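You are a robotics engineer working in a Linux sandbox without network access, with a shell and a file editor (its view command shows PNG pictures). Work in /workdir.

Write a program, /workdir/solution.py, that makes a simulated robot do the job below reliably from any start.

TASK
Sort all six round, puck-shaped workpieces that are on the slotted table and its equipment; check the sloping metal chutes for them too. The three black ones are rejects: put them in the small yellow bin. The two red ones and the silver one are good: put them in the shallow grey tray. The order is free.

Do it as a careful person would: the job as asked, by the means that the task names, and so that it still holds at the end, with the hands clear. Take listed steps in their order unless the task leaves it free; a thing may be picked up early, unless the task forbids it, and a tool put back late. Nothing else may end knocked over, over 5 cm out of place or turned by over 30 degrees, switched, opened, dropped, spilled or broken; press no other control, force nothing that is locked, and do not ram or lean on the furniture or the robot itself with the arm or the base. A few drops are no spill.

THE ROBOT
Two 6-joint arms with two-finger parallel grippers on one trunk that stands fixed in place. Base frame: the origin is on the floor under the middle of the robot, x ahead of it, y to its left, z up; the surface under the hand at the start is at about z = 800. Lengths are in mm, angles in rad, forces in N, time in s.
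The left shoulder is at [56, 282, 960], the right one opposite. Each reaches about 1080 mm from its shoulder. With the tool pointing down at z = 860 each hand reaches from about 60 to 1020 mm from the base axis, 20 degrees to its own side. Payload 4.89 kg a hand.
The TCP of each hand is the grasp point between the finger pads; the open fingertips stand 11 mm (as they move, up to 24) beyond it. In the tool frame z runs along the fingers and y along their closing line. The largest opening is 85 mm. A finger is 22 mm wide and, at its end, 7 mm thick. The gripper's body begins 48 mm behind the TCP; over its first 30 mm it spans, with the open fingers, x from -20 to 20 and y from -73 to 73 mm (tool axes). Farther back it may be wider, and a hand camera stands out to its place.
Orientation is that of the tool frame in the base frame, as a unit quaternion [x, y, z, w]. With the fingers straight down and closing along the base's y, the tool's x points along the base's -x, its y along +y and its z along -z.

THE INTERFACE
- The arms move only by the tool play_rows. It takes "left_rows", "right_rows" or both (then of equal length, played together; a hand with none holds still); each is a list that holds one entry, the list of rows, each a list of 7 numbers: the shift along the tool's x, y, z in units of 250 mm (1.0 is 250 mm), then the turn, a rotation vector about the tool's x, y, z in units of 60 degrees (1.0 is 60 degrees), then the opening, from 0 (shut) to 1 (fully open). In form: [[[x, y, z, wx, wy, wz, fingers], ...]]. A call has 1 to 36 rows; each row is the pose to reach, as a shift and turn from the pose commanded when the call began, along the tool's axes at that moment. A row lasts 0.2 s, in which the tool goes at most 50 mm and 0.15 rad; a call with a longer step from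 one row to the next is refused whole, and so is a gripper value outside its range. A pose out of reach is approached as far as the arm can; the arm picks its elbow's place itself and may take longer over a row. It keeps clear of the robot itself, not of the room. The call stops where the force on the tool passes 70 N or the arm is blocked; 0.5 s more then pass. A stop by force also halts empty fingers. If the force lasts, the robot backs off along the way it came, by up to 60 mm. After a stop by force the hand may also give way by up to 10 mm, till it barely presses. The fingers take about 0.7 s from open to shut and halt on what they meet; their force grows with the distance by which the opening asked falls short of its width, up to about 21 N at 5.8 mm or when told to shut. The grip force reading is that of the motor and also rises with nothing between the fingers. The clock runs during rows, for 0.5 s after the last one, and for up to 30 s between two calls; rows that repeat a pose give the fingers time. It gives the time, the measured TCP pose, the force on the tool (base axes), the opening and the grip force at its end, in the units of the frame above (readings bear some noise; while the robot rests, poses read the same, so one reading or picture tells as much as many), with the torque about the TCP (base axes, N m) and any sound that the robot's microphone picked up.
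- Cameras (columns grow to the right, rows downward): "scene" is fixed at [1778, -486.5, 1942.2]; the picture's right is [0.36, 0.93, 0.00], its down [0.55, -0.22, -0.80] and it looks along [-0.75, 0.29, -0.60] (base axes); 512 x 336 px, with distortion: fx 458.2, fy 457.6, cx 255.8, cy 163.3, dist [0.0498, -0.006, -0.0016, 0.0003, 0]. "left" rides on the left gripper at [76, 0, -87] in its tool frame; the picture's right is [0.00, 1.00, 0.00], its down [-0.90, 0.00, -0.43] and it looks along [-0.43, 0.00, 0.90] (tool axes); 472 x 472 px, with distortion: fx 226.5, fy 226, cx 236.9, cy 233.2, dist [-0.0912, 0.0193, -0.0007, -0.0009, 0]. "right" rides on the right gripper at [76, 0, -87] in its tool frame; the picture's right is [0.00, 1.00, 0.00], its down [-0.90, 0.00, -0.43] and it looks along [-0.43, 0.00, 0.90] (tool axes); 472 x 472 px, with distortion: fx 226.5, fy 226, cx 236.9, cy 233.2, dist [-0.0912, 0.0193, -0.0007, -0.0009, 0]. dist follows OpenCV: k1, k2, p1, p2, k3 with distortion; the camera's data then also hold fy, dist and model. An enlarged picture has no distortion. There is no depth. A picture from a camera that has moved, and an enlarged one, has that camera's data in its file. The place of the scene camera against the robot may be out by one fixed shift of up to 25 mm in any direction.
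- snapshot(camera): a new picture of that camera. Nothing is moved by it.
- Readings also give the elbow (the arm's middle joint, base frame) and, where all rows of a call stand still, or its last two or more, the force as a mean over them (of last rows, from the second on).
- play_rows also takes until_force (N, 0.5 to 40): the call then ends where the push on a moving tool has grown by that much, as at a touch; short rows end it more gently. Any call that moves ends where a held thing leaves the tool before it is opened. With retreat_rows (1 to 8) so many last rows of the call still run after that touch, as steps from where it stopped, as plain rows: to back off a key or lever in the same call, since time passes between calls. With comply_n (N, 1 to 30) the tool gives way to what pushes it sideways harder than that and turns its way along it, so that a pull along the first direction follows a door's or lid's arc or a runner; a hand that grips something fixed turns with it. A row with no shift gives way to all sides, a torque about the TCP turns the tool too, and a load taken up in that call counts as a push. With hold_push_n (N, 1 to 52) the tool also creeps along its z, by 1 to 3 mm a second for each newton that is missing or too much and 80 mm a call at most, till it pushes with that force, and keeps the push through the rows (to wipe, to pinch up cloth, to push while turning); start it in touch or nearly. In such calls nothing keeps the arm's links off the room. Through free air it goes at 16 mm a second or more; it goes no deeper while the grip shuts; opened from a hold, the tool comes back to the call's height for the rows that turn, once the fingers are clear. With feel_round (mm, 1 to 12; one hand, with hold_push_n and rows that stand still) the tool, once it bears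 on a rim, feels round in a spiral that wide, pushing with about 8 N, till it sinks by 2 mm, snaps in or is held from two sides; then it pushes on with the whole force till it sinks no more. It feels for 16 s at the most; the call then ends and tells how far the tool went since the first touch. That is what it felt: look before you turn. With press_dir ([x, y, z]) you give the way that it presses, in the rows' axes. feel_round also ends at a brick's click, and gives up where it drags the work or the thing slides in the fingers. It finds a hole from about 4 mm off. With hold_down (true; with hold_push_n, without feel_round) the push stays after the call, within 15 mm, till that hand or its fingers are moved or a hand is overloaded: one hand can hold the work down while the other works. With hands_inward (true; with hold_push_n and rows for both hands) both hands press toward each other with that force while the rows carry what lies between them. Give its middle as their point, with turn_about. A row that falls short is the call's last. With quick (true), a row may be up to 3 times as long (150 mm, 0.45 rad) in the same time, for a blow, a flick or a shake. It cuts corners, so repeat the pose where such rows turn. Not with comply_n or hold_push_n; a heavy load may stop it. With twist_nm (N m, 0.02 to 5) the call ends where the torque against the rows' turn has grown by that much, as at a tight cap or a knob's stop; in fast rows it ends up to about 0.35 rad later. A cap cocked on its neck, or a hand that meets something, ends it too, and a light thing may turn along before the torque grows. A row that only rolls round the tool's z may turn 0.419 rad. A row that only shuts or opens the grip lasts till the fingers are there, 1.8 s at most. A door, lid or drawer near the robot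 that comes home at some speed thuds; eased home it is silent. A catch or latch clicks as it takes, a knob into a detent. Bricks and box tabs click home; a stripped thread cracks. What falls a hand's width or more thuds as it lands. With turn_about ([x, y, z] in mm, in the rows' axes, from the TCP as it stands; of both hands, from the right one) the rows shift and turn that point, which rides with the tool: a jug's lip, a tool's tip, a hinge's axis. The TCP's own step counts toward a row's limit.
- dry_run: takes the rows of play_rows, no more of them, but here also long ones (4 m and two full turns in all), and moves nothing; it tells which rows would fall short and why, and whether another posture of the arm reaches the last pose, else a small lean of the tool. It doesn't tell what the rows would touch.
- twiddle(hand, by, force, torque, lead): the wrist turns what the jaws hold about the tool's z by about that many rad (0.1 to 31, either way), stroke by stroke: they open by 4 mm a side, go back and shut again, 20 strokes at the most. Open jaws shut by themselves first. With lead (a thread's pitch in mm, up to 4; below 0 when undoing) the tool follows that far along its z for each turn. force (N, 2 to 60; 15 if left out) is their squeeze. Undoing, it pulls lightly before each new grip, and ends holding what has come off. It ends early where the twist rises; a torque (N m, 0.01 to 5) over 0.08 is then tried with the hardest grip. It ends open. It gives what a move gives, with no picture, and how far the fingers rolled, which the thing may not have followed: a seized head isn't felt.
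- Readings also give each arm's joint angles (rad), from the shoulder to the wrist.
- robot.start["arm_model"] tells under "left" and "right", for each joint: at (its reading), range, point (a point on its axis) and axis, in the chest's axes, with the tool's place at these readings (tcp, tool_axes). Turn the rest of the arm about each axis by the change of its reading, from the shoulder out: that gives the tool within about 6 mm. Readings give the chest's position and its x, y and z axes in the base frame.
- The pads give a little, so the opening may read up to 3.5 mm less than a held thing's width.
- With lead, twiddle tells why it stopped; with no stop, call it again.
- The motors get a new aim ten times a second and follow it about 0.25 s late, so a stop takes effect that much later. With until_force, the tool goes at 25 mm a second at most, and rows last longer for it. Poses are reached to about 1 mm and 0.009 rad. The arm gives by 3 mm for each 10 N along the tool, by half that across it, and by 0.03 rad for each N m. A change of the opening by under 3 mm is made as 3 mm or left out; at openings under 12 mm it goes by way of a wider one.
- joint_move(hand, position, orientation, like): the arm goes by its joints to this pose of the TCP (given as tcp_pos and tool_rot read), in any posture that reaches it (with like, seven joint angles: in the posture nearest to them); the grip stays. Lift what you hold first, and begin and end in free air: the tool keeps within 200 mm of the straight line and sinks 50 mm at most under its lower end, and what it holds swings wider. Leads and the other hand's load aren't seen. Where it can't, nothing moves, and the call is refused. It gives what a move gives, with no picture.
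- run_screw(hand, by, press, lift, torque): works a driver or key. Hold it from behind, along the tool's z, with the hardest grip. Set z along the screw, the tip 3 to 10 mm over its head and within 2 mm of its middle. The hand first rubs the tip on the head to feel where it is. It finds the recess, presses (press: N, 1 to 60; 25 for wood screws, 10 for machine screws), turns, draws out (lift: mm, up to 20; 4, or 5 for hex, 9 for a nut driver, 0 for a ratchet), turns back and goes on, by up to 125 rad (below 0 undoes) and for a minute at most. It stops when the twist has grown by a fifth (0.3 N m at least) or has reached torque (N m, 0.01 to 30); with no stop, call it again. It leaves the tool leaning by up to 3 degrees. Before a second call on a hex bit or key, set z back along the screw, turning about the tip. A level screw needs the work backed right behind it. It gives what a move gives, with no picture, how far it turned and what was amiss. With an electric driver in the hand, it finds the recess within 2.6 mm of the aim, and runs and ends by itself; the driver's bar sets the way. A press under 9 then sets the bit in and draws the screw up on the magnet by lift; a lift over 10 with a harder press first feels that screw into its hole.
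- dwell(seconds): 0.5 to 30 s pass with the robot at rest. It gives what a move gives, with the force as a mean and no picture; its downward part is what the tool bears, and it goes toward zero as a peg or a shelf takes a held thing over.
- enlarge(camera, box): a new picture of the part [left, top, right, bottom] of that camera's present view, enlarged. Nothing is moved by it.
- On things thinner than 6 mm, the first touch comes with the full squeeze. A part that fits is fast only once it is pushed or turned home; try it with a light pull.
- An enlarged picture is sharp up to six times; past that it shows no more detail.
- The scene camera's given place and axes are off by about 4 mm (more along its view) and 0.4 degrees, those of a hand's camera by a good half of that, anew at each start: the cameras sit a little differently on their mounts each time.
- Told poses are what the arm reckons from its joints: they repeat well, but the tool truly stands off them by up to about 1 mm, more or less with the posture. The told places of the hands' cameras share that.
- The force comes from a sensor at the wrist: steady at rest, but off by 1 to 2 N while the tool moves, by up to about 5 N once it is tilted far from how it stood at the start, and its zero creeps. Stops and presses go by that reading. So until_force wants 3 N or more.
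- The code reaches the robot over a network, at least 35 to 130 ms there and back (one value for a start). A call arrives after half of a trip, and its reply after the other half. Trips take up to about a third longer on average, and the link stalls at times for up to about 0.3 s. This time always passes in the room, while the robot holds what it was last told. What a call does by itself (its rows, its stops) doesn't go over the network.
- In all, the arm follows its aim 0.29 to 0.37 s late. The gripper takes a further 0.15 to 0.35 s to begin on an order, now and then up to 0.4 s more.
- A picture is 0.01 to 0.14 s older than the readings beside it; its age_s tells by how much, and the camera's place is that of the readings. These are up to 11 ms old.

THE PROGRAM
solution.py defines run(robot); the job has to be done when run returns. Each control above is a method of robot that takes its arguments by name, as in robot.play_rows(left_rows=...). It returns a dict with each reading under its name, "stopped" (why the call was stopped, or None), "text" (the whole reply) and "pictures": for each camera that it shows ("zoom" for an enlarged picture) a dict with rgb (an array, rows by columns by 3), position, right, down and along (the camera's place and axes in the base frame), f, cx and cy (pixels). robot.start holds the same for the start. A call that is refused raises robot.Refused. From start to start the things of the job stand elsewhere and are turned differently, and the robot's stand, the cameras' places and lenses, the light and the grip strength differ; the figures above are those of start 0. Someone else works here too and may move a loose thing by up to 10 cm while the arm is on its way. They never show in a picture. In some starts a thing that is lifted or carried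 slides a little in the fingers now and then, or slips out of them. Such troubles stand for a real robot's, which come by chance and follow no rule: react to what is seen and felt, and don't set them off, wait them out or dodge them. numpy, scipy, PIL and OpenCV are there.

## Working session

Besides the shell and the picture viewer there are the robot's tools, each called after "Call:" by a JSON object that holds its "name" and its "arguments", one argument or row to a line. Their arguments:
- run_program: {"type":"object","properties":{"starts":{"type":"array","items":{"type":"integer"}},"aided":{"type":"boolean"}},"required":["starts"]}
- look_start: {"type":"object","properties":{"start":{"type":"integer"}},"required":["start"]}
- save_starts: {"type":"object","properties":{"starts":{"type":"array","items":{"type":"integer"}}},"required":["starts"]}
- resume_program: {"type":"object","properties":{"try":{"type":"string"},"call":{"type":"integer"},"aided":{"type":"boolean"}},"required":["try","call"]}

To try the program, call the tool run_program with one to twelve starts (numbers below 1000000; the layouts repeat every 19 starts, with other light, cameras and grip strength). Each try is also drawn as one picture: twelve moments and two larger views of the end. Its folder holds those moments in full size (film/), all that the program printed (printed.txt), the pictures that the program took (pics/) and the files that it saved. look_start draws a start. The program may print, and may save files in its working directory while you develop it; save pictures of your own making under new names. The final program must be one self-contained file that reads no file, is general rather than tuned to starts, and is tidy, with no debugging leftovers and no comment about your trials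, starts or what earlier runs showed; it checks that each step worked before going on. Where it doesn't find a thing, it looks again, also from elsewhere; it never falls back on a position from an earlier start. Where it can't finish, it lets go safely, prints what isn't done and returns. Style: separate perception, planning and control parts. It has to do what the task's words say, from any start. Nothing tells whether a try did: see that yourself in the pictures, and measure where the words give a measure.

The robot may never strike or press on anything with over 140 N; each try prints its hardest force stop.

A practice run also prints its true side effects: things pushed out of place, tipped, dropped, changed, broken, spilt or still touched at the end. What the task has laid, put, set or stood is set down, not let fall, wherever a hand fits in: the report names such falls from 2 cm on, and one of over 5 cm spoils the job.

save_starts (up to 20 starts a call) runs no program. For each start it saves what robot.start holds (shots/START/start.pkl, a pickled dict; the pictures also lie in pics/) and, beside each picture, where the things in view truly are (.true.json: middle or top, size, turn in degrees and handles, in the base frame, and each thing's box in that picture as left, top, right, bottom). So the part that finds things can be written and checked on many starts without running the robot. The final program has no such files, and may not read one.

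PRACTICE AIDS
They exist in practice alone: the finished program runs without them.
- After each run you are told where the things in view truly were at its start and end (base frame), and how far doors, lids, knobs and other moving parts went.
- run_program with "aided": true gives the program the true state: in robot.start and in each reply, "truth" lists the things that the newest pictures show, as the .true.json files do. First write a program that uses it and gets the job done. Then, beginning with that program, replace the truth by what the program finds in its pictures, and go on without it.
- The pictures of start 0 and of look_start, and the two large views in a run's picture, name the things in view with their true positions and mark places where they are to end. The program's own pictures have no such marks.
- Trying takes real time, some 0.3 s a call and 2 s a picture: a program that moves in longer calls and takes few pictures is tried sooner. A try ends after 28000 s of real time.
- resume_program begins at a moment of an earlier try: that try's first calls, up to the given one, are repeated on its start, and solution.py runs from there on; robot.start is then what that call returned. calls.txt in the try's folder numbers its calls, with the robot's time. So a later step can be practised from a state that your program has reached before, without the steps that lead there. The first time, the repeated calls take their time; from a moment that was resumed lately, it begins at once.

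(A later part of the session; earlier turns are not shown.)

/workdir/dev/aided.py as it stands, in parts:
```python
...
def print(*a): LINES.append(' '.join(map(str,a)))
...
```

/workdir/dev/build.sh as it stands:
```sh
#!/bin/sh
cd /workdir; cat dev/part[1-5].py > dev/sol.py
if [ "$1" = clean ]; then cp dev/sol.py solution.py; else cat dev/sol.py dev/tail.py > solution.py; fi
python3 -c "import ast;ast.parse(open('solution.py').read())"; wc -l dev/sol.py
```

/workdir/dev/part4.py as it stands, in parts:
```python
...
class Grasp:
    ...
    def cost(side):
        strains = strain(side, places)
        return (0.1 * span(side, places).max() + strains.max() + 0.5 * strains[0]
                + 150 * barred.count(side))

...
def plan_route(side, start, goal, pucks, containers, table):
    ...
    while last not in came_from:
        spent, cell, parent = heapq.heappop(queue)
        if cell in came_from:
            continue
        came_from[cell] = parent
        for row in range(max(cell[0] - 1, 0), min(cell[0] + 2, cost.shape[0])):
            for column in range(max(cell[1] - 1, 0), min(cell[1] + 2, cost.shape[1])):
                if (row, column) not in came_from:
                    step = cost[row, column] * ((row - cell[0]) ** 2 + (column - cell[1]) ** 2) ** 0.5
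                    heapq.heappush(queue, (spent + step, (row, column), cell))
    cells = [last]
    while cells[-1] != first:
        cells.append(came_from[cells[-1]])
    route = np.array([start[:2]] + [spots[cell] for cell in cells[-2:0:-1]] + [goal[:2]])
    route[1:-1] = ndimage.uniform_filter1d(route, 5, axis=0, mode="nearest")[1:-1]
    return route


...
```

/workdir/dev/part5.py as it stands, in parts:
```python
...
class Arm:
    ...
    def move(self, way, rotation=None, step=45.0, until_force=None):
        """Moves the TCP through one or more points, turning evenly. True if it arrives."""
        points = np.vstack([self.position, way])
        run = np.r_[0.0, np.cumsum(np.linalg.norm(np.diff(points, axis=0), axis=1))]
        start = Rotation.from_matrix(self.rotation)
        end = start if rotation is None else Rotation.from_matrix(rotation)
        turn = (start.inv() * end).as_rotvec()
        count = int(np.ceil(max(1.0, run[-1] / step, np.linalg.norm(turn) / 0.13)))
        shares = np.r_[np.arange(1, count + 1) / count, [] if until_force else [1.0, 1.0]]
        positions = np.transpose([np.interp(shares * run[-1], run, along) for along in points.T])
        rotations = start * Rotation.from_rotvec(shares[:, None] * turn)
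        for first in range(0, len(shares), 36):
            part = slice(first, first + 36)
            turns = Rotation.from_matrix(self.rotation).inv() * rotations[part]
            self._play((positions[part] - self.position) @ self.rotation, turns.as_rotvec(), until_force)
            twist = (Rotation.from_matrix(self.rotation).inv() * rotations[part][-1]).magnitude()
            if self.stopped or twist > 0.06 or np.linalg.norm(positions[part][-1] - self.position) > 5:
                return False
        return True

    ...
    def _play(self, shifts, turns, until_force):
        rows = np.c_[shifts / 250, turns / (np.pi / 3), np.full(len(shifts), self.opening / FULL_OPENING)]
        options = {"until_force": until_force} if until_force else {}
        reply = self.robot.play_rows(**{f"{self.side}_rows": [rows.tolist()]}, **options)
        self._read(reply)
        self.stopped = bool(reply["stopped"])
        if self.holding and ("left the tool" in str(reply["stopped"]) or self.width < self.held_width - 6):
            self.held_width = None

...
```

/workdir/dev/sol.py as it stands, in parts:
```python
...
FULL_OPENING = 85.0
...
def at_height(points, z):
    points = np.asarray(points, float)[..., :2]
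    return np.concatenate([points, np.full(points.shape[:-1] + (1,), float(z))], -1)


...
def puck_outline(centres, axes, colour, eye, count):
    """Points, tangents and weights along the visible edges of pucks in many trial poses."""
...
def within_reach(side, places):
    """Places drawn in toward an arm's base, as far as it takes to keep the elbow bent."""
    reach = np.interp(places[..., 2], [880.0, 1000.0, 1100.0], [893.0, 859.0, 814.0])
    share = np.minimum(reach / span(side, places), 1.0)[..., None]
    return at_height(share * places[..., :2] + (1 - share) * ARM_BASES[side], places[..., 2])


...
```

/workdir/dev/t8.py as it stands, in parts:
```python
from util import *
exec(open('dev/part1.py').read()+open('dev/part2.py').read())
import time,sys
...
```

```bash
cd /workdir && python3 - <<'E'
p='dev/part1.py'; s=open(p).read()
s=s.replace("    return np.concatenate([points, np.full(points.shape[:-1] + (1,), float(z))], -1)","    return np.concatenate([points, (z + np.zeros(points.shape[:-1]))[..., None]], -1)")
open(p,'w').write(s)
E
sh dev/build.sh; python3 - <<'E'
import sys; sys.path.insert(0,'dev')
from sol import *
print(at_height([1,2,3],5), at_height(np.ones((2,3)),np.array([4,5])), at_height(np.ones((2,2,2)),7).shape)
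print(within_reach('right',np.linspace([872,-131,900],[872,-131,1100],8)).round())
E
cat dev/part1.py
```

```text
1167 dev/sol.py
[1. 2. 5.] [[1. 1. 4.]
 [1. 1. 5.]] (2, 2, 3)
[[ 872. -131.  900.]
 [ 872. -131.  929.]
 [ 872. -131.  957.]
 [ 872. -131.  986.]
 [ 863. -134. 1014.]
 [ 851. -138. 1043.]
 [ 839. -143. 1071.]
 [ 827. -147. 1100.]]
"""Sorts six workpieces: black ones into the yellow bin, red and silver ones into the grey tray.

Lengths are in mm and angles in rad, in the robot's base frame.
"""
import heapq
from collections import Counter
from dataclasses import dataclass, field, replace

import cv2
import numpy as np
from scipy import ndimage
from scipy.spatial.transform import Rotation

# ======================================================================================
# The things of the job, and the hand
# ======================================================================================

UP = np.array([0.0, 0.0, 1.0])
TABLE_Z = 800.0
WORK_AREA = np.array([[170.0, -450.0], [1010.0, 750.0]])

PUCK_RADIUS = 20.0
PUCK_HEIGHT = {"black": 22.0, "red": 25.0, "silver": 25.0}
PUCK_COUNT = {"black": 3, "red": 2, "silver": 1}
SLOPING = 0.25                  # a puck that tilts less than this counts as upright
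LYING = 0.7                     # and one that tilts more than this as lying on its side

FULL_OPENING = 85.0
FINGER_WIDTH = 22.0
FINGER_THICKNESS = 12.0


def unit(vectors):
    return vectors / np.maximum(np.linalg.norm(vectors, axis=-1, keepdims=True), 1e-9)


def heading(angles):
    return np.stack([np.cos(angles), np.sin(angles)], -1)


def half_turn(angles):
    """Angles of undirected lines, brought between -pi/2 and pi/2."""
    return (angles + np.pi / 2) % np.pi - np.pi / 2


def at_height(points, z):
    points = np.asarray(points, float)[..., :2]
    return np.concatenate([points, (z + np.zeros(points.shape[:-1]))[..., None]], -1)


def lattice(*ticks):
    return np.stack(np.meshgrid(*ticks, indexing="ij"), -1).astype(float)


def cross_axes(axis):
    first = unit(np.cross(axis, [0.6, 0.48, 0.64]))
    return np.array([first, np.cross(axis, first)])


def rings(axis, radii, count=16):
    """Points on circles round the origin, square to an axis."""
    circle = heading(np.linspace(0, 2 * np.pi, count, endpoint=False)) @ cross_axes(axis)
    return np.concatenate([radius * circle for radius in radii])


def tip_length(opening):
    """How far the fingertips stand beyond the TCP at an opening."""
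    return float(np.interp(opening, [0, 20, 40, 60, 85], [24.0, 23.4, 21.2, 17.7, 11.0]))


@dataclass(eq=False)
class Puck:
    colour: str
    centre: np.ndarray
    axis: np.ndarray
    score: float = 0.0
    failures: int = 0
    barred_yaws: list = field(default_factory=list)     # at which the hand did not get to it
    barred_arms: list = field(default_factory=list)     # that fell short of it or of its goal

    @property
    def height(self):
        return PUCK_HEIGHT[self.colour]

    @property
    def top(self):
        return self.centre + self.axis * self.height / 2

    @property
    def tilt(self):
        return float(np.arccos(min(1.0, abs(self.axis[2]))))

    @property
    def foot_z(self):
        return (self.centre[2] - self.height / 2 * np.cos(self.tilt)
                - PUCK_RADIUS * np.sin(self.tilt))

    def distance(self, points):
        """How far points are from the puck, seen from above."""
        reach = PUCK_RADIUS + (3.0 if self.tilt > SLOPING else 0.0)
        return np.linalg.norm(np.asarray(points)[..., :2] - self.centre[:2], axis=-1) - reach

    def overlaps(self, other):
        return np.linalg.norm(self.centre[:2] - other.centre[:2]) < 1.2 * PUCK_RADIUS


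@dataclass(eq=False)
class Container:
    name: str
    colours: tuple              # of the pucks that belong in it
    yellow: bool
    half_size: tuple
    rim_z: float
    floor_z: float
    berths: tuple               # the best order of filling: place along and across, finger line
    pose: np.ndarray = None     # x, y and yaw, once it has been found
    checked: bool = False       # whether it has been looked at closely since it was last used

    @property
    def axes(self):
        return heading(self.pose[2] + np.array([0.0, np.pi / 2]))

    def to_local(self, points):
        return (np.asarray(points)[..., :2] - self.pose[:2]) @ self.axes.T

    def to_base(self, local):
        return self.pose[:2] + np.asarray(local) @ self.axes

    def inset(self, points):
        """How far points are inside the outline; negative outside."""
        return (self.half_size - np.abs(self.to_local(points))).min(-1)

    def holds(self, puck):
        return (self.pose is not None and self.inset(puck.centre) > 10
                and puck.foot_z < self.floor_z + 12)


CONTAINERS = (
    Container("yellow bin", ("black",), True, (60.0, 55.0), TABLE_Z + 40, TABLE_Z + 4,
              ((-14, -24, 0.0), (-14, 24, 0.0), (28, 0, np.pi / 2))),
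    Container("grey tray", ("red", "silver"), False, (110.0, 80.0), TABLE_Z + 22, TABLE_Z + 3,
              ((-64, 0, 0.0), (0, 0, 0.0), (64, 0, 0.0))),
)


# ======================================================================================
# Perception: cameras and edges
# ======================================================================================

class Lens:
    """The camera model that comes with a picture."""

    def __init__(self, picture):
        self.eye = np.array(picture["position"], float)
        self.axes = unit(np.array([picture["right"], picture["down"], picture["along"]], float))
        self.focal = np.array([picture["f"], picture.get("fy", picture["f"])])
        self.middle = np.array([picture["cx"], picture["cy"]])
        self.distortion = list(picture.get("dist", [0.0] * 5))

    def project(self, points):
        local = (np.asarray(points, float) - self.eye) @ self.axes.T
        depth = np.maximum(local[..., 2], 1.0)
        x, y = local[..., 0] / depth, local[..., 1] / depth
        k1, k2, p1, p2, k3 = self.distortion
        r2 = np.minimum(x * x + y * y, 4.0)
        gain = 1 + r2 * (k1 + r2 * (k2 + r2 * k3))
        bent = np.stack([x * gain + 2 * p1 * x * y + p2 * (r2 + 2 * x * x),
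                         y * gain + p1 * (r2 + 2 * y * y) + 2 * p2 * x * y], -1)
        return np.clip(self.middle + self.focal * bent, -2e4, 2e4)

    def pixels_per_mm(self, point):
        return self.focal[0] / max((np.asarray(point) - self.eye) @ self.axes[2], 20.0)


class View(Lens):
    """A picture, the brightness of the table in it, and a mask of what the hand leaves in sight."""

    def __init__(self, picture, white=1.0, hand_parts=()):
        super().__init__(picture)
        self.rgb = np.asarray(picture["rgb"], np.float32)
        self.white = white
        self.clear = np.ones(self.rgb.shape[:2], np.float32)
        for corners in hand_parts:
            outline = cv2.convexHull(np.round(self.project(corners)).astype(np.int32))
            cv2.fillConvexPoly(self.clear, outline, 0.0)
        self._edge_fields = {0: edge_directions(self.rgb) * self.clear[..., None]}

    def sees(self, points):
        return sample(self.clear, self.project(points)) > 0.99

    def colours(self, points):
        """Colours where the points appear, with the table's brightness as 1."""
        return sample(self.rgb, self.project(points)) / self.white

    def edge_field(self, near, blur_mm):
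        """Edge directions as doubled-angle vectors, blurred by so much at the given point."""
        blur = round(2 * blur_mm * self.pixels_per_mm(near)) / 2
        if blur not in self._edge_fields:
            self._edge_fields[blur] = cv2.GaussianBlur(self._edge_fields[0], (0, 0), blur)
        return self._edge_fields[blur]

    def edginess(self, points, blur_mm=0.0):
        """How much of an edge, of any direction, there is where the points appear."""
        edges = self.edge_field(points.reshape(-1, 3).mean(0), blur_mm)
        return np.linalg.norm(sample(edges, self.project(points)), axis=-1)

    def edge_support(self, points, tangents, blur_mm=0.0):
        """How well edges run along the tangents where the points appear, from -1 to 1."""
        pixels = self.project(points)
        along = unit(self.project(points + tangents) - pixels)
        edges = sample(self.edge_field(points.reshape(-1, 3).mean(0), blur_mm), pixels)
        return (edges[..., 0] * (along[..., 1] ** 2 - along[..., 0] ** 2)
                - edges[..., 1] * 2 * along[..., 0] * along[..., 1])


def sample(image, pixels):
    """Values of an image at any array of pixels; zero outside it."""
    flat = pixels.reshape(-1, 2).astype(np.float32)
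    padded = np.pad(flat, ((0, -len(flat) % 256), (0, 0))).reshape(-1, 256, 2)
    values = cv2.remap(image, padded, None, cv2.INTER_LINEAR).reshape((-1,) + image.shape[2:])
    return values[:len(flat)].reshape(pixels.shape[:-1] + image.shape[2:])


def edge_directions(rgb):
    """Thinned edges, weighed against the picture's own grain rather than by contrast."""
    smooth = cv2.GaussianBlur(np.log(rgb + 60.0), (0, 0), 1.0)
    gx = cv2.Sobel(smooth, cv2.CV_32F, 1, 0) / 8
    gy = cv2.Sobel(smooth, cv2.CV_32F, 0, 1) / 8
    power = (gx * gx + gy * gy).mean(2)
    grain = max(0.006 ** 2, 12 * float(np.percentile(power, 30)))
    ridge = power / (cv2.dilate(power, np.ones((3, 3), np.uint8)) + 1e-12)
    doubled = np.stack([(gx * gx - gy * gy).mean(2), (2 * gx * gy).mean(2)], -1)
    return doubled * (ridge / (power + grain))[..., None]


def ramp(values, low, high):
    return np.clip((values - low) / (high - low), 0.0, 1.0)


def redness(colours):
    return ramp((colours[..., 0] - colours[..., 1:].max(-1)) / (colours.sum(-1) + 0.15), 0.12, 0.28)


def yellowness(colours):
    return ramp((colours[..., :2].min(-1) - colours[..., 2]) / (colours.sum(-1) + 0.15), 0.12, 0.22)


def darkness(colours):
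    return ramp(colours.max(-1), 0.48, 0.28)


def maximise(score, start, spread, rounds=14, count=240):
    """Cross-entropy search; score(poses, blur_mm) sharpens as the search narrows."""
    rng = np.random.default_rng(0)
    mean, cover = np.array(start, float), np.diag(np.square(spread))
    for blur_mm in np.r_[np.geomspace(2.0, 0.4, rounds - 4), np.zeros(4)]:
        poses = rng.multivariate_normal(mean, cover, count, method="eigh")
        poses[0] = mean
        best = poses[np.argsort(-score(poses, blur_mm))[:count // 10]]
        cover = 0.7 * (best - mean).T @ (best - mean) / len(best) + 0.3 * cover
        mean = best.mean(0)
    return mean, float(score(mean[None], 0.0)[0])


def best_peaks(score, grid, usable, count):
    """The best local maxima of score(points) over the usable points of a lattice."""
    if not usable.any():
        return []
    values = np.full(usable.shape, -np.inf)
    batches = np.array_split(grid[usable], usable.sum() // 2000 + 1)
    values[usable] = np.concatenate([score(batch) for batch in batches])
    peaks = usable & (values == ndimage.maximum_filter(values, 5))
    return grid[peaks][np.argsort(-values[peaks])[:count]]


def hand_parts(position, rotation, opening, holding):
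    """Corners of boxes round the parts of the hand that its own camera sees."""
    tip, gap = tip_length(opening), opening / 2
    boxes = [lattice([-22, 22], [-75, 75], [-70, -44])]
    for side in (1, -1):
        boxes.append(lattice([-13, 13], [side * (gap - 2), side * (gap + 14)], [tip - 42, tip + 2]))
        boxes.append(lattice([-20, 20], [side * (gap - 14), side * (gap + 30)], [-50, tip - 38]))
    if holding:
        boxes.append(lattice([-23, 23], [-21, 21], [0, tip + 15]))
    return [position + box.reshape(-1, 3) @ rotation.T for box in boxes]


def mount_error(view, position, rotation, opening):
    """By how much the camera's told place is off, in tool axes, judged by the finger pads."""
    tip, points, tangents = tip_length(opening), [], []
    for side in (1, -1):
        for x, y in ((-11.0, opening / 2), (11.0, opening / 2 + 1.2)):
            points += [[x, side * y, z] for z in np.linspace(tip - 32, tip - 4, 10)]
            tangents += [[0.0, 0.0, 1.0]] * 10
        points += [[x, side * opening / 2, tip] for x in np.linspace(-8, 8, 10)]
        tangents += [[1.0, 0.0, 0.0]] * 10

    def support(shifts, blur_mm):
        pads = position + (np.array(points) + shifts[:, None]) @ rotation.T
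        return view.edge_support(pads, np.array(tangents) @ rotation.T, blur_mm).mean(1)

    shift, score = maximise(support, np.zeros(3), [2.5, 2.0, 3.5])
    bevel = np.array([0.6, 0.0, -1.0])
    return shift - bevel if score > 0.35 else np.zeros(3)
```

Call:
{"name": "run_program", "arguments": {
  "starts": [56,28,31],
  "aided": true
}}

```text
start 56: the program ran to its end; ended at 298 s after 143 calls; force stops 0; side effects: none; picture: runs/013_start56/film.png
truly, at the start (base frame, mm): black workpiece middle [414.0, 43.0, 811.0], turned -71.0 degrees; yellow reject tray middle [364.0, -60.0, 820.0], turned 5.0 degrees; black workpiece middle [822.0, -231.0, 843.0], turned -90.0 degrees; black workpiece middle [822.0, -273.0, 852.0], turned -90.0 degrees; red workpiece middle [241.0, 116.0, 812.0], turned 103.0 degrees; grey stock tray top [340.0, 322.0, 803.0], turned -90.0 degrees; red workpiece middle [242.0, -102.0, 812.0], turned 0.0 degrees; silver workpiece middle [351.0, 62.0, 812.0], turned -166.0 degrees; near arm forearm middle [558.0, -387.0, 950.0], turned to 48.0 degrees (shut -30.0, open 60.0); near arm upper link middle [615.0, -397.0, 957.0], turned to 0.0 degrees (shut -12.0, open 40.0); near arm turret middle [626.0, -384.0, 871.0], turned to 0.0 degrees (shut -110.0, open 12.0); near arm wrist middle [488.0, -387.0, 866.0], turned to 2.0 degrees (shut -60.0, open 70.0); near arm right jaw middle [450.0, -369.0, 818.0], slid to -0.0 (shut -4.0, open 17.0); steel pallet three middle [550.0, 110.0, 810.0], turned -90.0 degrees; near arm left jaw middle [450.0, -405.0, 818.0], slid to -0.0 (shut -4.0, open 17.0); steel pallet two middle [550.0, 358.0, 810.0], turned -90.0 degrees
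truly, at the end (base frame, mm): black workpiece middle [349.0, -40.0, 815.0], turned -77.0 degrees; yellow reject tray middle [364.0, -60.0, 820.0], turned 5.0 degrees; black workpiece middle [353.0, -89.0, 815.0], turned -87.0 degrees; black workpiece middle [392.0, -59.0, 815.0], turned -85.0 degrees; red workpiece middle [338.0, 386.0, 816.0], turned 103.0 degrees; grey stock tray top [340.0, 322.0, 803.0], turned -90.0 degrees; red workpiece middle [339.0, 322.0, 816.0], turned 0.0 degrees; silver workpiece middle [340.0, 258.0, 816.0], turned -166.0 degrees; near arm forearm middle [558.0, -387.0, 950.0], turned to 48.0 degrees (shut -30.0, open 60.0); near arm wrist middle [488.0, -387.0, 866.0], turned to 2.0 degrees (shut -60.0, open 70.0); near arm left jaw middle [450.0, -405.0, 818.0], slid to -0.0 (shut -4.0, open 17.0); near arm right jaw middle [450.0, -369.0, 818.0], slid to -0.0 (shut -4.0, open 17.0); near arm upper link middle [615.0, -397.0, 957.0], turned to 0.0 degrees (shut -12.0, open 40.0); steel pallet two middle [550.0, 358.0, 810.0], turned -90.0 degrees; red air valve middle [415.0, -419.0, 751.0], turned to 0.0 degrees (shut 0.0, open 90.0); grey stock tray middle [340.0, 322.0, 811.0], turned -90.0 degrees
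truly, parts that move: near arm forearm turns from -30 (shut) to 60 (open) degrees: 48 at the start, 48 to 48 on the way, 48 at the end; near arm upper link turns from -12 (shut) to 40 (open) degrees: 0 at the start, 0 to 0 on the way, 0 at the end; near arm turret turns from -110 (shut) to 12 (open) degrees: 0 at the start, 0 to 0 on the way, 0 at the end; near arm wrist turns from -60 (shut) to 70 (open) degrees: 2 at the start, 2 to 2 on the way, 2 at the end; near arm right jaw slides from -4 (shut) to 17 (open) mm: -0 at the start, -0 to -0 on the way, -0 at the end; near arm left jaw slides from -4 (shut) to 17 (open) mm: -0 at the start, -0 to -0 on the way, -0 at the end; red air valve turns from 0 (shut) to 90 (open) degrees: 0 at the start, 0 to 0 on the way, 0 at the end; far arm upper link turns from -12 (shut) to 40 (open) degrees: 0 at the start, 0 to 0 on the way, 0 at the end
All six workpieces are sorted.
calls 143 pics 43 cpu 34 surveys 3 inspects 6 picks 6 lost 0 aside 0 short 0 slips 0

start 28: the program ran to its end; ended at 311 s after 162 calls; force stops 0; side effects: none; picture: runs/013_start28/film.png
truly, at the start (base frame, mm): black workpiece middle [270.0, 216.0, 811.0], turned -117.0 degrees; yellow reject tray middle [365.0, -125.0, 820.0], turned -75.0 degrees; black workpiece middle [822.0, -230.0, 843.0], turned -90.0 degrees; black workpiece middle [822.0, -273.0, 852.0], turned -90.0 degrees; red workpiece middle [241.0, 35.0, 812.0], turned 179.0 degrees; grey stock tray top [340.0, 409.0, 803.0], turned -90.0 degrees; red workpiece middle [386.0, 85.0, 812.0], turned -137.0 degrees; silver workpiece middle [228.0, 135.0, 812.0], turned 124.0 degrees; steel pallet two middle [550.0, 358.0, 810.0], turned -90.0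 degrees; near arm forearm middle [558.0, -387.0, 950.0], turned to 48.0 degrees (shut -30.0, open 60.0); near arm upper link middle [615.0, -397.0, 957.0], turned to 0.0 degrees (shut -12.0, open 40.0); near arm wrist middle [488.0, -387.0, 866.0], turned to 2.0 degrees (shut -60.0, open 70.0); near arm turret middle [626.0, -383.0, 871.0], turned to 0.0 degrees (shut -110.0, open 12.0); near arm right jaw middle [450.0, -369.0, 818.0], slid to -0.0 (shut -4.0, open 17.0); perforated slide bar middle [900.0, 585.0, 773.0], slid to 0.0 (shut 0.0, open 50.0); grey stock tray middle [340.0, 409.0, 811.0], turned -90.0 degrees
truly, at the end (base frame, mm): black workpiece middle [385.0, -104.0, 815.0], turned -102.0 degrees; yellow reject tray middle [365.0, -125.0, 820.0], turned -75.0 degrees; black workpiece middle [339.0, -118.0, 815.0], turned 13.0 degrees; black workpiece middle [368.0, -153.0, 815.0], turned -166.0 degrees; red workpiece middle [336.0, 471.0, 816.0], turned 179.0 degrees; grey stock tray top [340.0, 409.0, 803.0], turned -90.0 degrees; red workpiece middle [339.0, 407.0, 816.0], turned -137.0 degrees; silver workpiece middle [340.0, 344.0, 816.0], turned 125.0 degrees; near arm forearm middle [558.0, -387.0, 950.0], turned to 48.0 degrees (shut -30.0, open 60.0); near arm wrist middle [488.0, -387.0, 866.0], turned to 2.0 degrees (shut -60.0, open 70.0); near arm left jaw middle [450.0, -405.0, 818.0], slid to -0.0 (shut -4.0, open 17.0); near arm right jaw middle [450.0, -369.0, 818.0], slid to -0.0 (shut -4.0, open 17.0); grey stock tray middle [340.0, 409.0, 811.0], turned -90.0 degrees; near arm upper link middle [615.0, -397.0, 957.0], turned to 0.0 degrees (shut -12.0, open 40.0); steel pallet two middle [550.0, 358.0, 810.0], turned -90.0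 degrees; red air valve middle [415.0, -418.0, 751.0], turned to 0.0 degrees (shut 0.0, open 90.0)
truly, parts that move: near arm forearm turns from -30 (shut) to 60 (open) degrees: 48 at the start, 48 to 48 on the way, 48 at the end; near arm upper link turns from -12 (shut) to 40 (open) degrees: 0 at the start, 0 to 0 on the way, 0 at the end; near arm wrist turns from -60 (shut) to 70 (open) degrees: 2 at the start, 2 to 2 on the way, 2 at the end; near arm turret turns from -110 (shut) to 12 (open) degrees: 0 at the start, 0 to 0 on the way, 0 at the end; near arm right jaw slides from -4 (shut) to 17 (open) mm: -0 at the start, -0 to -0 on the way, -0 at the end; perforated slide bar slides from 0 (shut) to 50 (open) mm: 0 at the start, 0 to 0 on the way, 0 at the end; near arm left jaw slides from -4 (shut) to 17 (open) mm: -0 at the start, -0 to -0 on the way, -0 at the end; red air valve turns from 0 (shut) to 90 (open) degrees: 0 at the start, 0 to 0 on the way, 0 at the end
All six workpieces are sorted.
calls 162 pics 51 cpu 39 surveys 4 inspects 8 picks 7 lost 1 aside 0 short 0 slips 0

start 31: the simulator could not run this start; take another
```

```bash
cd /workdir; grep -v '^      #' runs/013_start28/lines.txt | cut -c1-200 | grep -n -B14 -A22 '>> lose' | head -70
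```

```text
153->> check  <yellow bin [363.4, -125.5, -75.6]> right
154-      TRUTH [('black ', (368.0, -153.0, 815.0), 0, None)]
155-   is_container v38 <yellow bin [362.4, -124.5, -75.3]> [362.4, -124.5, -1.3] = True
156-     is_puck <black [384.3, -102.7, 817.5] t0 s0.73> con 0.76 plain 0.13 True
157-   sight_puck v38 <black [383.3, -104.6, 815.0] t0 s0.59> = [384.3, -102.7, 815.0]
158-     is_puck <black [338.3, -116.5, 815.0] t0 s0.62> con 0.76 plain 0.12 True
159-   sight_puck v38 <black [337.1, -118.3, 815.0] t0 s0.53> = [338.3, -116.5, 815.0]
160-     is_puck <black [368.0, -151.2, 817.5] t0 s0.69> con 0.77 plain 0.10 True
161-   sight_puck v38 <black [369.0, -152.3, 815.0] t0 s0.53> = [368.0, -151.2, 815.0]
162-   check  = True
163->> transfer  <silver [226.9, 134.1, 815.5] t0 s0.49>
164->> inspect  left [226.9, 134.1, 815.5]
165-   puck_leads  = [<silver [184.7, 166.1, 786.6] t0 s0.16>, <silver [264.1, 119.3, 877.8] t0 s0.10>, <silver [267.9, 143.5, 853.2] t0 s0.06>]
166-   identify_pucks [v39, v40] [226.9, 134.1, 815.5] = []
167:>> lose  [<silver [226.9, 134.1, 815.5] t0 s0.49>] [226.9, 134.1, 815.5]
168->> survey [276.9, 134.1]
169-   puck_leads  = [<black [388.0, -113.9, 803.9] t0 s0.97>, <black [336.7, -120.8, 815.3] t0 s0.90>, <black [369.4, -160.9, 808.4] t0 s0.86>, <silver [303.5, 175.1, 818.5] t0 s0.49>, <black [320.8, -96
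170-   puck_leads  = [<red [337.1, 404.6, 818.1] t0 s1.14>, <red [334.8, 467.7, 818.9] t0 s1.09>, <silver [303.0, 175.4, 820.4] t0 s0.63>, <silver [314.7, 257.8, 832.0] t0 s0.27>, <silver [358.5, 257.1, 8
171->> inspect  left [303.0, 175.4, 820.4]
172-   puck_leads  = [<silver [305.0, 176.5, 814.8] t0 s0.65>, <silver [302.6, 224.6, 886.8] t0 s0.18>, <silver [337.3, 225.6, 891.6] t0 s0.16>]
173-     is_puck <silver [305.0, 176.6, 814.7] t0 s0.56> con 0.00 plain 0.07 True
174-   identify_pucks [v44, v45] [303.0, 175.4, 820.4] = [<silver [305.0, 176.6, 814.7] t0 s0.56>]
175->> transfer  <silver [305.0, 176.6, 814.7] t0 s0.56>
176-   plan_grasp  = <yaw 0>
177->> pick  left <silver [305.0, 176.6, 814.7] t0 s0.56> <yaw 0>
178-     is_puck <silver [305.2, 177.1, 814.7] t0 s0.66> con 0.00 plain 0.16 True
179-   sight_puck v46 <silver [305.0, 176.6, 814.7] t0 s0.56> = [305.2, 177.1, 814.7]
180-   pick  = True
181-   plan_berth  = [[338.5, 343.4], -0.00]
182->> carry  left <silver [305.2, 177.1, 814.7] t0 s0.56> <yaw 0> [338.5, 343.4] -0.00
183-   carry  = True
184-      TRUTH [('silver', (340.0, 344.0, 862.0), 0, None)]
185-   container_in_place v47 <grey tray [338.7, 407.4, -90.2]> = True
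186->> set_down  left <silver [305.2, 177.1, 814.7] t0 s0.56> <yaw 0> 803.00
187-   set_down  = True
188->> check  <grey tray [338.7, 407.4, -90.2]> left
189-      TRUTH [('silver', (340.0, 344.0, 816.0), 0, None)]
```

```bash
cd /workdir && cat dev/part2.py dev/part3.py
```

```text
# ======================================================================================
# Perception: pucks
# ======================================================================================

def puck_outline(centres, axes, colour, eye, count):
    """Points, tangents and weights along the visible edges of pucks in many trial poses."""
    half, radius = PUCK_HEIGHT[colour] / 2 - 0.7, PUCK_RADIUS - 0.3     # midway on the chamfer
    wall_weight = 0.4                                                   # the wall mirrors things
    centres, axes = centres[:, None], axes[:, None]
    sight = eye - centres
    rise = (sight * axes).sum(-1, keepdims=True)
    toward = unit(sight - rise * axes + [1e-3, 1e-3, 0.0])
    across = np.cross(axes, toward)
    reach = np.maximum((sight * toward).sum(-1, keepdims=True), 1e-3)
    angles = np.linspace(0, 2 * np.pi, count, endpoint=False)[:, None]
    radial = np.cos(angles) * toward + np.sin(angles) * across
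    tangent = np.cos(angles) * across - np.sin(angles) * toward
    wall_seen = (reach * np.cos(angles) > PUCK_RADIUS)[..., 0]
    cosine = np.minimum(PUCK_RADIUS / reach, 1.0)
    levels = np.linspace(-0.85, 0.85, count // 6)[:, None]
    wall_length = np.linalg.norm(np.cross(unit(sight), axes), axis=-1) * (cosine[..., 0] < 1)
    flank_weight = np.square(wall_length).repeat(len(levels), 1)
    parts = []
    for side in (1, -1):
        face_seen = (side * rise > half)[..., 0]
        weight = np.where(face_seen, 1.0, wall_weight * wall_seen)
        parts.append((centres + side * half * axes + radius * radial, tangent, weight))
        flank = cosine * toward + side * np.sqrt(1 - cosine ** 2) * across
        line = centres + PUCK_RADIUS * flank + levels * half * axes
        parts.append((line, np.broadcast_to(axes, line.shape), flank_weight))
    return [np.concatenate(part, 1) for part in zip(*parts)]


def outline_score(views, centres, axes, colour, blur_mm=0.0, count=48):
    """How well the pictures' edges bear out pucks in many trial poses."""
    total = 0.0
    for view in views:
        points, tangents, weights = puck_outline(centres, axes, colour, view.eye, count)
        total += (view.edge_support(points, tangents, blur_mm) * weights).sum(1) / weights.sum(1)
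    return total / len(views)


def flank_score(view, puck):
    """The support for a puck's two straight flanks alone."""
    points, tangents, _ = puck_outline(puck.centre[None], puck.axis[None], puck.colour, view.eye, 48)
    return view.edge_support(points, tangents)[np.abs(tangents @ puck.axis) > 0.9].mean()


def contrast(views, centres):
    """How far faces stand out as red or black against what is round them, from 0 to 1."""
    face = centres[:, None] + rings(UP, [9, 14], 10) + 11 * UP
    around = centres[:, None] + rings(UP, [33])
    total = 0.0
    for view in views:
        inside, outside = view.colours(face), view.colours(around)
        red, dark = (tint(inside).mean(1) - tint(outside).mean(1) for tint in (redness, darkness))
        total += np.maximum(np.maximum(red, dark), 0)
    return total / len(views)


def surface_score(views, centres):
    """Rewards a plain face round a dimple, and one that stands out."""
    face = centres[:, None] + rings(UP, [9, 14], 10) + 11 * UP
    dimple = centres[:, None] + rings(UP, [2, 4], 5) + 11 * UP
    marks = [0.6 * np.minimum(view.edginess(dimple).mean(1), 0.25)
             - 0.8 * view.edginess(face).mean(1) for view in views]
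    return np.mean(marks, 0) + 0.3 * contrast(views, centres)


def fit_puck(views, guess, shift, rise, lean, **effort):
    """Fits a puck's outline to the views; shift, rise and lean are the doubts about the guess."""
    sight = unit(np.mean([view.eye for view in views], 0) - guess.centre)
    moves = np.array([[1.0, 0.0, 0.0], [0.0, 1.0, 0.0], sight / max(sight[2], 0.3)])
    leans = cross_axes(guess.axis)

    def placed(poses):
        return guess.centre + poses[:, :3] @ moves, unit(guess.axis + poses[:, 3:] @ leans)

    def support(poses, blur_mm):
        return outline_score(views, *placed(poses), guess.colour, blur_mm)

    pose, score = maximise(support, np.zeros(5), [shift, shift, rise, lean, lean], **effort)
    (centre,), (axis,) = placed(pose[None])
    puck = replace(guess, centre=centre, axis=axis if axis[2] >= 0 else -axis, score=score)
    if puck.tilt > LYING:       # any two slots of the table would pass for its faces
        puck.score = min(score, np.mean([flank_score(view, puck) for view in views]))
    return puck


def puck_colour(views, puck):
    """Silver mirrors its surroundings and may look dark, but its central dimple always glints."""
    spot = puck.top if puck.tilt < LYING else puck.centre + 0.8 * PUCK_RADIUS * UP
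    colours = [view.colours(spot + rings(UP, range(1, 9), 24)) for view in views]
    if np.mean([redness(seen) for seen in colours]) > 0.5:
        return "red"
    shade, glint = np.max([np.percentile(seen.max(-1), [50, 97]) for seen in colours], 0)
    return "silver" if shade > 0.3 and glint > 0.57 else "black"


def distinct(pucks):
    """The pucks in order of their scores, without those that overlap a better one."""
    kept = []
    for puck in sorted(pucks, key=lambda puck: -puck.score):
        if not any(puck.overlaps(other) for other in kept):
            kept.append(puck)
    return kept


def in_line(view, lead, puck):
    """Whether a lead is at the same place in a view as a puck, whatever their heights."""
    apart = np.linalg.norm(view.project(lead.centre) - view.project(puck.centre))
    return apart < 1.2 * PUCK_RADIUS * view.pixels_per_mm(puck.centre)


def puck_leads(views, area, heights, count):
    """Rough fits at the places in an area that look most like a puck, the best first."""
    def likeness(centres):
        axes = np.broadcast_to(UP, centres.shape)
        outline = outline_score(views, centres, axes, "silver", 2.0, 24)
        return outline + surface_score(views, centres)

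    grid = lattice(*(np.arange(low, high, 4.0) for low, high in np.transpose(area)), heights)
    usable = np.all([view.sees(grid + corner) for view in views
                     for corner in 11 * UP + rings(UP, [15], 4)], 0)
    leads = []
    for centre in best_peaks(likeness, grid, usable, count):
        lead = Puck("silver", centre, UP)
        lead.colour = puck_colour(views, lead)
        lead = fit_puck(views, lead, 2.5, 5.0, 0.0, rounds=9, count=60)
        lead.score += surface_score(views, lead.centre[None])[0]
        leads.append(lead)
    return distinct(leads)


def fit_tilted(views, lead, tilt):
    """The best fit of a puck that tilts by about so much, whichever way."""
    trials = [fit_puck(views, replace(lead, axis=np.cos(tilt) * UP + np.sin(tilt) * way),
                       3.0, 8.0, 0.15, rounds=10, count=80) for way in rings(UP, [1.0], 7)]
    return fit_puck(views, max(trials, key=lambda puck: puck.score), 1.0, 3.0, 0.08)


def measure_puck(views, lead):
    """Fits a lead as an upright puck and, unless that is clearly right, on a slope and lying."""
    upright = fit_puck(views, lead, 2.0, 5.0, 0.0)
    fits = [fit_tilted(views, lead, tilt) for tilt, doubtful in ((0.5, 0.66), (np.pi / 2, 0.5))
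            if upright.score < doubtful]
    better = [puck for puck in fits if puck.tilt > SLOPING and puck.score > upright.score + 0.04
              and is_puck(views, puck)]
    return max(better, key=lambda puck: puck.score, default=upright)


def has_plain_face(views, puck):
    """Unlike a pallet's pocket, a puck shows no circles between its dimple and its edge."""
    spokes = rings(puck.axis, range(8, 17), 24).reshape(-1, 24, 3)
    points, tangents = puck.top + spokes, unit(np.cross(puck.axis, spokes))
    return np.mean([view.edge_support(points, tangents).mean(1).max() for view in views]) < 0.25


def is_puck(views, puck, least_score=0.41):
    """Whether a fit has a puck's outline, colour and face, at a height where one can rest."""
    if puck.score < least_score or puck_colour(views, puck) != puck.colour:
        return False
    if puck.tilt > LYING:
        on_table = abs(puck.centre[2] - PUCK_RADIUS - TABLE_Z) < 10
        return on_table and contrast(views, puck.centre[None])[0] > 0.55
    return -7 < puck.foot_z - TABLE_Z < 130 and has_plain_face(views, puck)


def identify_pucks(views, near):
    """The pucks round a point that two close views agree on."""
    area = near[:2] + np.array([[-48.0], [49.0]])
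    leads = puck_leads(views, area, TABLE_Z + np.arange(12.0, 85.0, 12.0), 4)
    pucks = []
    for lead in [lead for lead in leads[:3] if lead.score > 0.25]:
        puck = measure_puck(views, lead)
        if puck_colour(views, puck) != puck.colour:
            puck = fit_puck(views, replace(puck, colour=puck_colour(views, puck)), 1.0, 2.0, 0.0)
        if is_puck(views, puck):
            pucks.append(puck)
    return distinct(pucks)


def sight_puck(view, puck):
    """A known puck's present centre in one close view; None if it is no longer there."""
    shifts = np.arange(-8.0, 9.0)
    centres = puck.centre + lattice(shifts, shifts, [-2.5, 0.0, 2.5]).reshape(-1, 3)
    axes = np.broadcast_to(puck.axis, centres.shape)
    best = centres[np.argmax(outline_score([view], centres, axes, puck.colour, 0.6))]
    seen = fit_puck([view], replace(puck, centre=best), 1.0, 0.0, 0.0, rounds=8, count=80)
    return at_height(seen.centre, puck.centre[2]) if is_puck([view], seen, 0.33) else None
# ======================================================================================
# Perception: containers and the open table
# ======================================================================================

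def posed(poses, local, z):
    """Points given in a container's axes, for many trial poses of it."""
    along, across = heading(poses[:, 2:]), heading(poses[:, 2:] + np.pi / 2)
    return at_height(poses[:, None, :2] + local[:, :1] * along + local[:, 1:] * across, z)


def rim_support(view, container, poses, blur_mm=0.0, count=24):
    """Edge support along the outer and inner rim for many trial poses, and what is in sight."""
    run = np.linspace(-0.85, 0.85, count)
    outline = np.concatenate([np.c_[run, np.full(count, side)] for side in (1, -1)])
    outline = np.r_[outline, outline[:, ::-1]]
    local = outline * (container.half_size - np.resize([0.0, 2.5], len(outline))[:, None])
    points = posed(poses, local, container.rim_z)
    tangents = posed(poses, local + np.repeat(np.eye(2), 2 * count, 0), container.rim_z) - points
    return view.edge_support(points, tangents, blur_mm), view.sees(points)


def floor_score(view, container, poses):
    """How far the inside is yellow, or else plain and without the table's slots."""
    local = lattice([-0.7, -0.35, 0.0, 0.35, 0.7], np.linspace(-0.7, 0.7, 7)).reshape(-1, 2)
    points = posed(poses, local * container.half_size, container.floor_z + 10)
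    yellow = yellowness(view.colours(points))
    fitting = yellow if container.yellow else 1 - yellow - 3 * view.edginess(points, 3.0)
    return (view.sees(points) * fitting).mean(1)


def fit_container(view, container, pose):
    """The pose near a rough one that fits the rim best."""
    def support(poses, blur_mm):
        return rim_support(view, container, poses, 1.5 * blur_mm)[0].mean(1)

    return maximise(support, pose, [3.5, 3.5, 0.05], rounds=12, count=160)[0]


def is_container(view, container, pose):
    """Whether a view shows all four walls and the floor of a container at a pose."""
    sides = rim_support(view, container, pose[None])[0].reshape(4, -1).mean(1)
    floor = floor_score(view, container, pose[None])[0]
    return sides.mean() > 0.42 and sides.min() > 0.2 and floor > 0.3


def find_container(view, container):
    """The pose of a container that is in view as a whole, or None."""
    def likeness(poses, blur_mm=4.0, count=8):
        edges, _ = rim_support(view, container, poses, blur_mm, count)
        return edges.mean(1) + 0.3 * floor_score(view, container, poses)

    ticks = [np.arange(low, high, 10.0) for low, high in WORK_AREA.T]
    grid = lattice(*ticks, np.radians(np.arange(-90, 90, 9)))
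    middles = at_height(grid[:, :, :1], container.floor_z)
    usable = np.broadcast_to(view.sees(middles), grid.shape[:-1])
    poses = [fit_container(view, container, rough + [0.0, 0.0, turn])
             for rough in best_peaks(likeness, grid, usable, 3) for turn in (0, np.pi / 2)]
    best = max(poses, key=lambda pose: likeness(pose[None], 0.0, 24)[0], default=None)
    return best if poses and is_container(view, container, best) else None


def container_in_place(view, container):
    """Whether all walls of the container that are in sight stand where they are expected."""
    shifts = np.linspace(-3.0, 3.0, 7)
    poses = container.pose + lattice(shifts, shifts, [0.0]).reshape(-1, 3)
    edges, seen = (values.reshape(len(poses), 4, -1).sum(-1)
                   for values in rim_support(view, container, poses))
    return bool(np.all((seen.min(0) < 8) | np.any(edges > 0.3 * seen, 0)))


class TableMap:
    """Where the bare slotted table has been seen, as against equipment and what is unknown."""

    STEP = 2.0

    def __init__(self):
        ticks = [np.arange(low, high, self.STEP) for low, high in WORK_AREA.T]
        self.points = at_height(lattice(*ticks), TABLE_Z)
        self.bare = np.zeros(self.points.shape[:2], np.uint8)
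        self._room = np.zeros(self.bare.shape)

    def add(self, view):
        """The table shows as bright strips between its slots; wider blanks are something else."""
        value = view.colours(self.points).max(-1) * view.sees(self.points)
        strips = (value > 0.45) & (value > 0.72 * cv2.dilate(value, self._square(18)))
        strips = cv2.morphologyEx(strips.astype(np.uint8), cv2.MORPH_OPEN, self._square(26))
        strips -= cv2.morphologyEx(strips, cv2.MORPH_OPEN, self._square(58))
        self.bare |= cv2.morphologyEx(strips, cv2.MORPH_CLOSE, self._square(26))
        wide = cv2.morphologyEx(self.bare, cv2.MORPH_OPEN, self._square(62))
        wide = np.pad(wide[1:-1, 1:-1], 1)
        distance = ndimage.distance_transform_edt
        self._room = self.STEP * (distance(wide) - distance(1 - wide))

    def room(self, points):
        """How far points are inside the bare table; negative outside it."""
        cells = np.round((np.asarray(points)[..., :2] - WORK_AREA[0]) / self.STEP).astype(int)
        cells = np.clip(cells, 0, np.array(self.bare.shape) - 1)
        return self._room[cells[..., 0], cells[..., 1]]

    def _square(self, size):
        return np.ones((int(size / self.STEP),) * 2, np.uint8)
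```

```bash
cd /workdir && awk 'length>100{print FILENAME":"FNR": "length}' dev/part*.py; python3 -m pyflakes dev/sol.py 2>&1 | head; python3 -m pycodestyle --max-line-length=100 dev/sol.py 2>&1 | head -5
```

```text
dev/part2.py:45: 101
dev/part4.py:152: 102
dev/part5.py:45: 105
dev/part5.py:47: 103
dev/part5.py:74: 106
dev/part5.py:79: 107
python3.13: No module named pyflakes
python3.13: No module named pycodestyle
```

View /workdir/runs/013_start28/film.png

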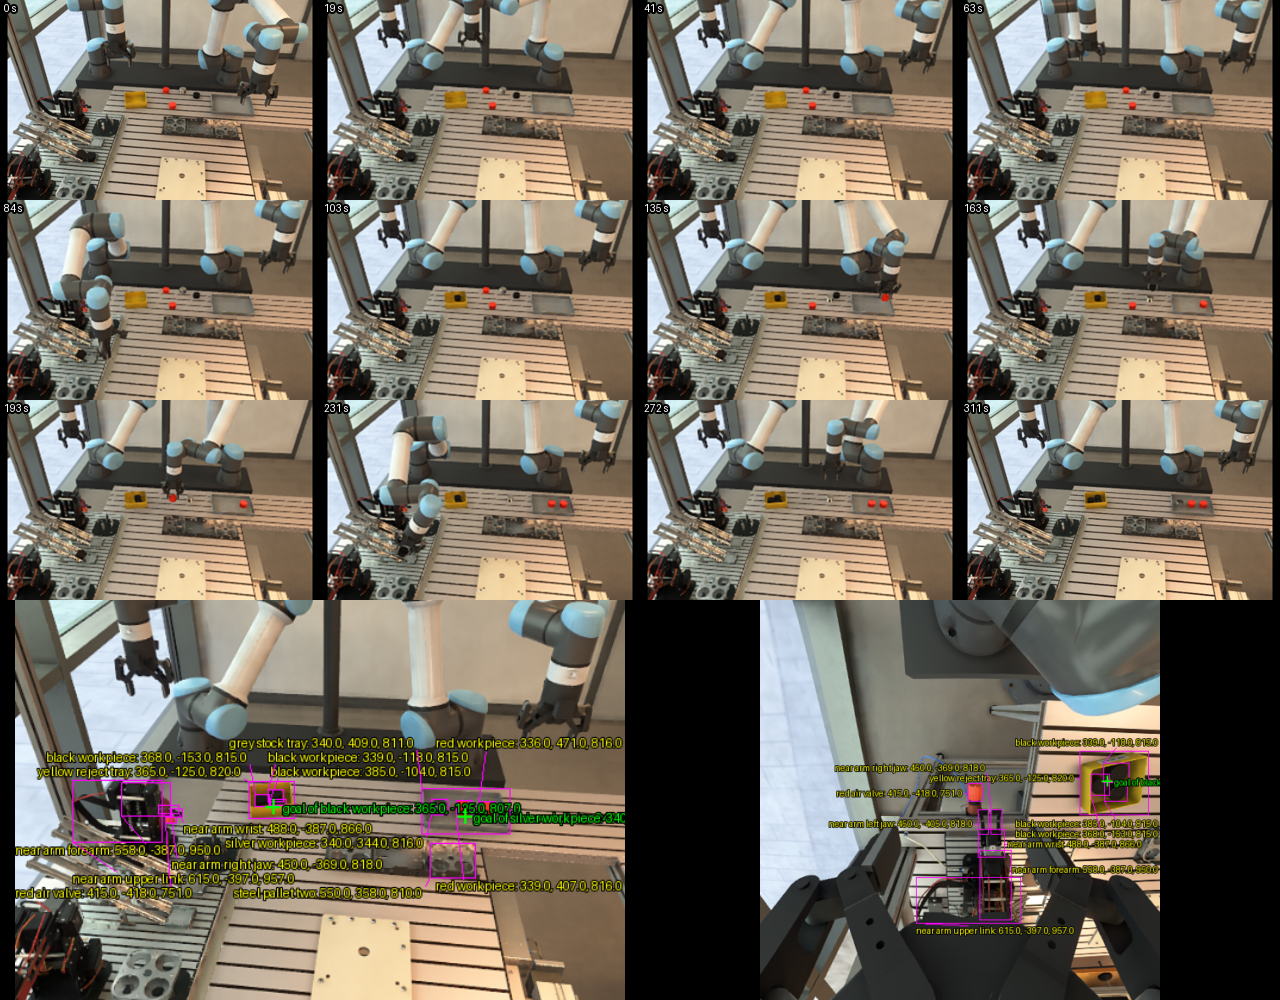

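```bash
cd /workdir && python3 - <<'E'
def rep(p,a,b):
    s=open(p).read(); assert s.count(a)==1,(p,a); open(p,'w').write(s.replace(a,b))
rep('dev/part2.py','''    points, tangents, _ = puck_outline(puck.centre[None], puck.axis[None], puck.colour, view.eye, 48)
''','''    pose = puck.centre[None], puck.axis[None]
    points, tangents, _ = puck_outline(*pose, puck.colour, view.eye, 48)
''')
rep('dev/part4.py','''                    step = cost[row, column] * ((row - cell[0]) ** 2 + (column - cell[1]) ** 2) ** 0.5
''','''                    step = cost[row, column] * math.dist((row, column), cell)
''')
rep('dev/part1.py','import heapq\n','import heapq\nimport math\n')
rep('dev/part5.py','''            self._play((positions[part] - self.position) @ self.rotation, turns.as_rotvec(), until_force)
            twist = (Rotation.from_matrix(self.rotation).inv() * rotations[part][-1]).magnitude()
            if self.stopped or twist > 0.06 or np.linalg.norm(positions[part][-1] - self.position) > 5:
''','''            shifts = (positions[part] - self.position) @ self.rotation
            self._play(shifts, turns.as_rotvec(), until_force)
            twist = (Rotation.from_matrix(self.rotation).inv() * rotations[part][-1]).magnitude()
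            if self.stopped or twist > 0.06 or math.dist(positions[part][-1], self.position) > 5:
''')
rep('dev/part5.py','''        rows = np.c_[shifts / 250, turns / (np.pi / 3), np.full(len(shifts), self.opening / FULL_OPENING)]
''','''        fingers = np.full(len(shifts), self.opening / FULL_OPENING)
        rows = np.c_[shifts / 250, turns / (np.pi / 3), fingers]
''')
rep('dev/part5.py','''        if self.holding and ("left the tool" in str(reply["stopped"]) or self.width < self.held_width - 6):
''','''        slipped = "left the tool" in str(reply["stopped"])
        if self.holding and (slipped or self.width < self.held_width - 6):
''')
E
awk 'length>100{print FILENAME":"FNR": "length}' dev/part*.py; sh dev/build.sh; cp dev/sol.py dev/sol_v13.py
```

```text
1172 dev/sol.py
```

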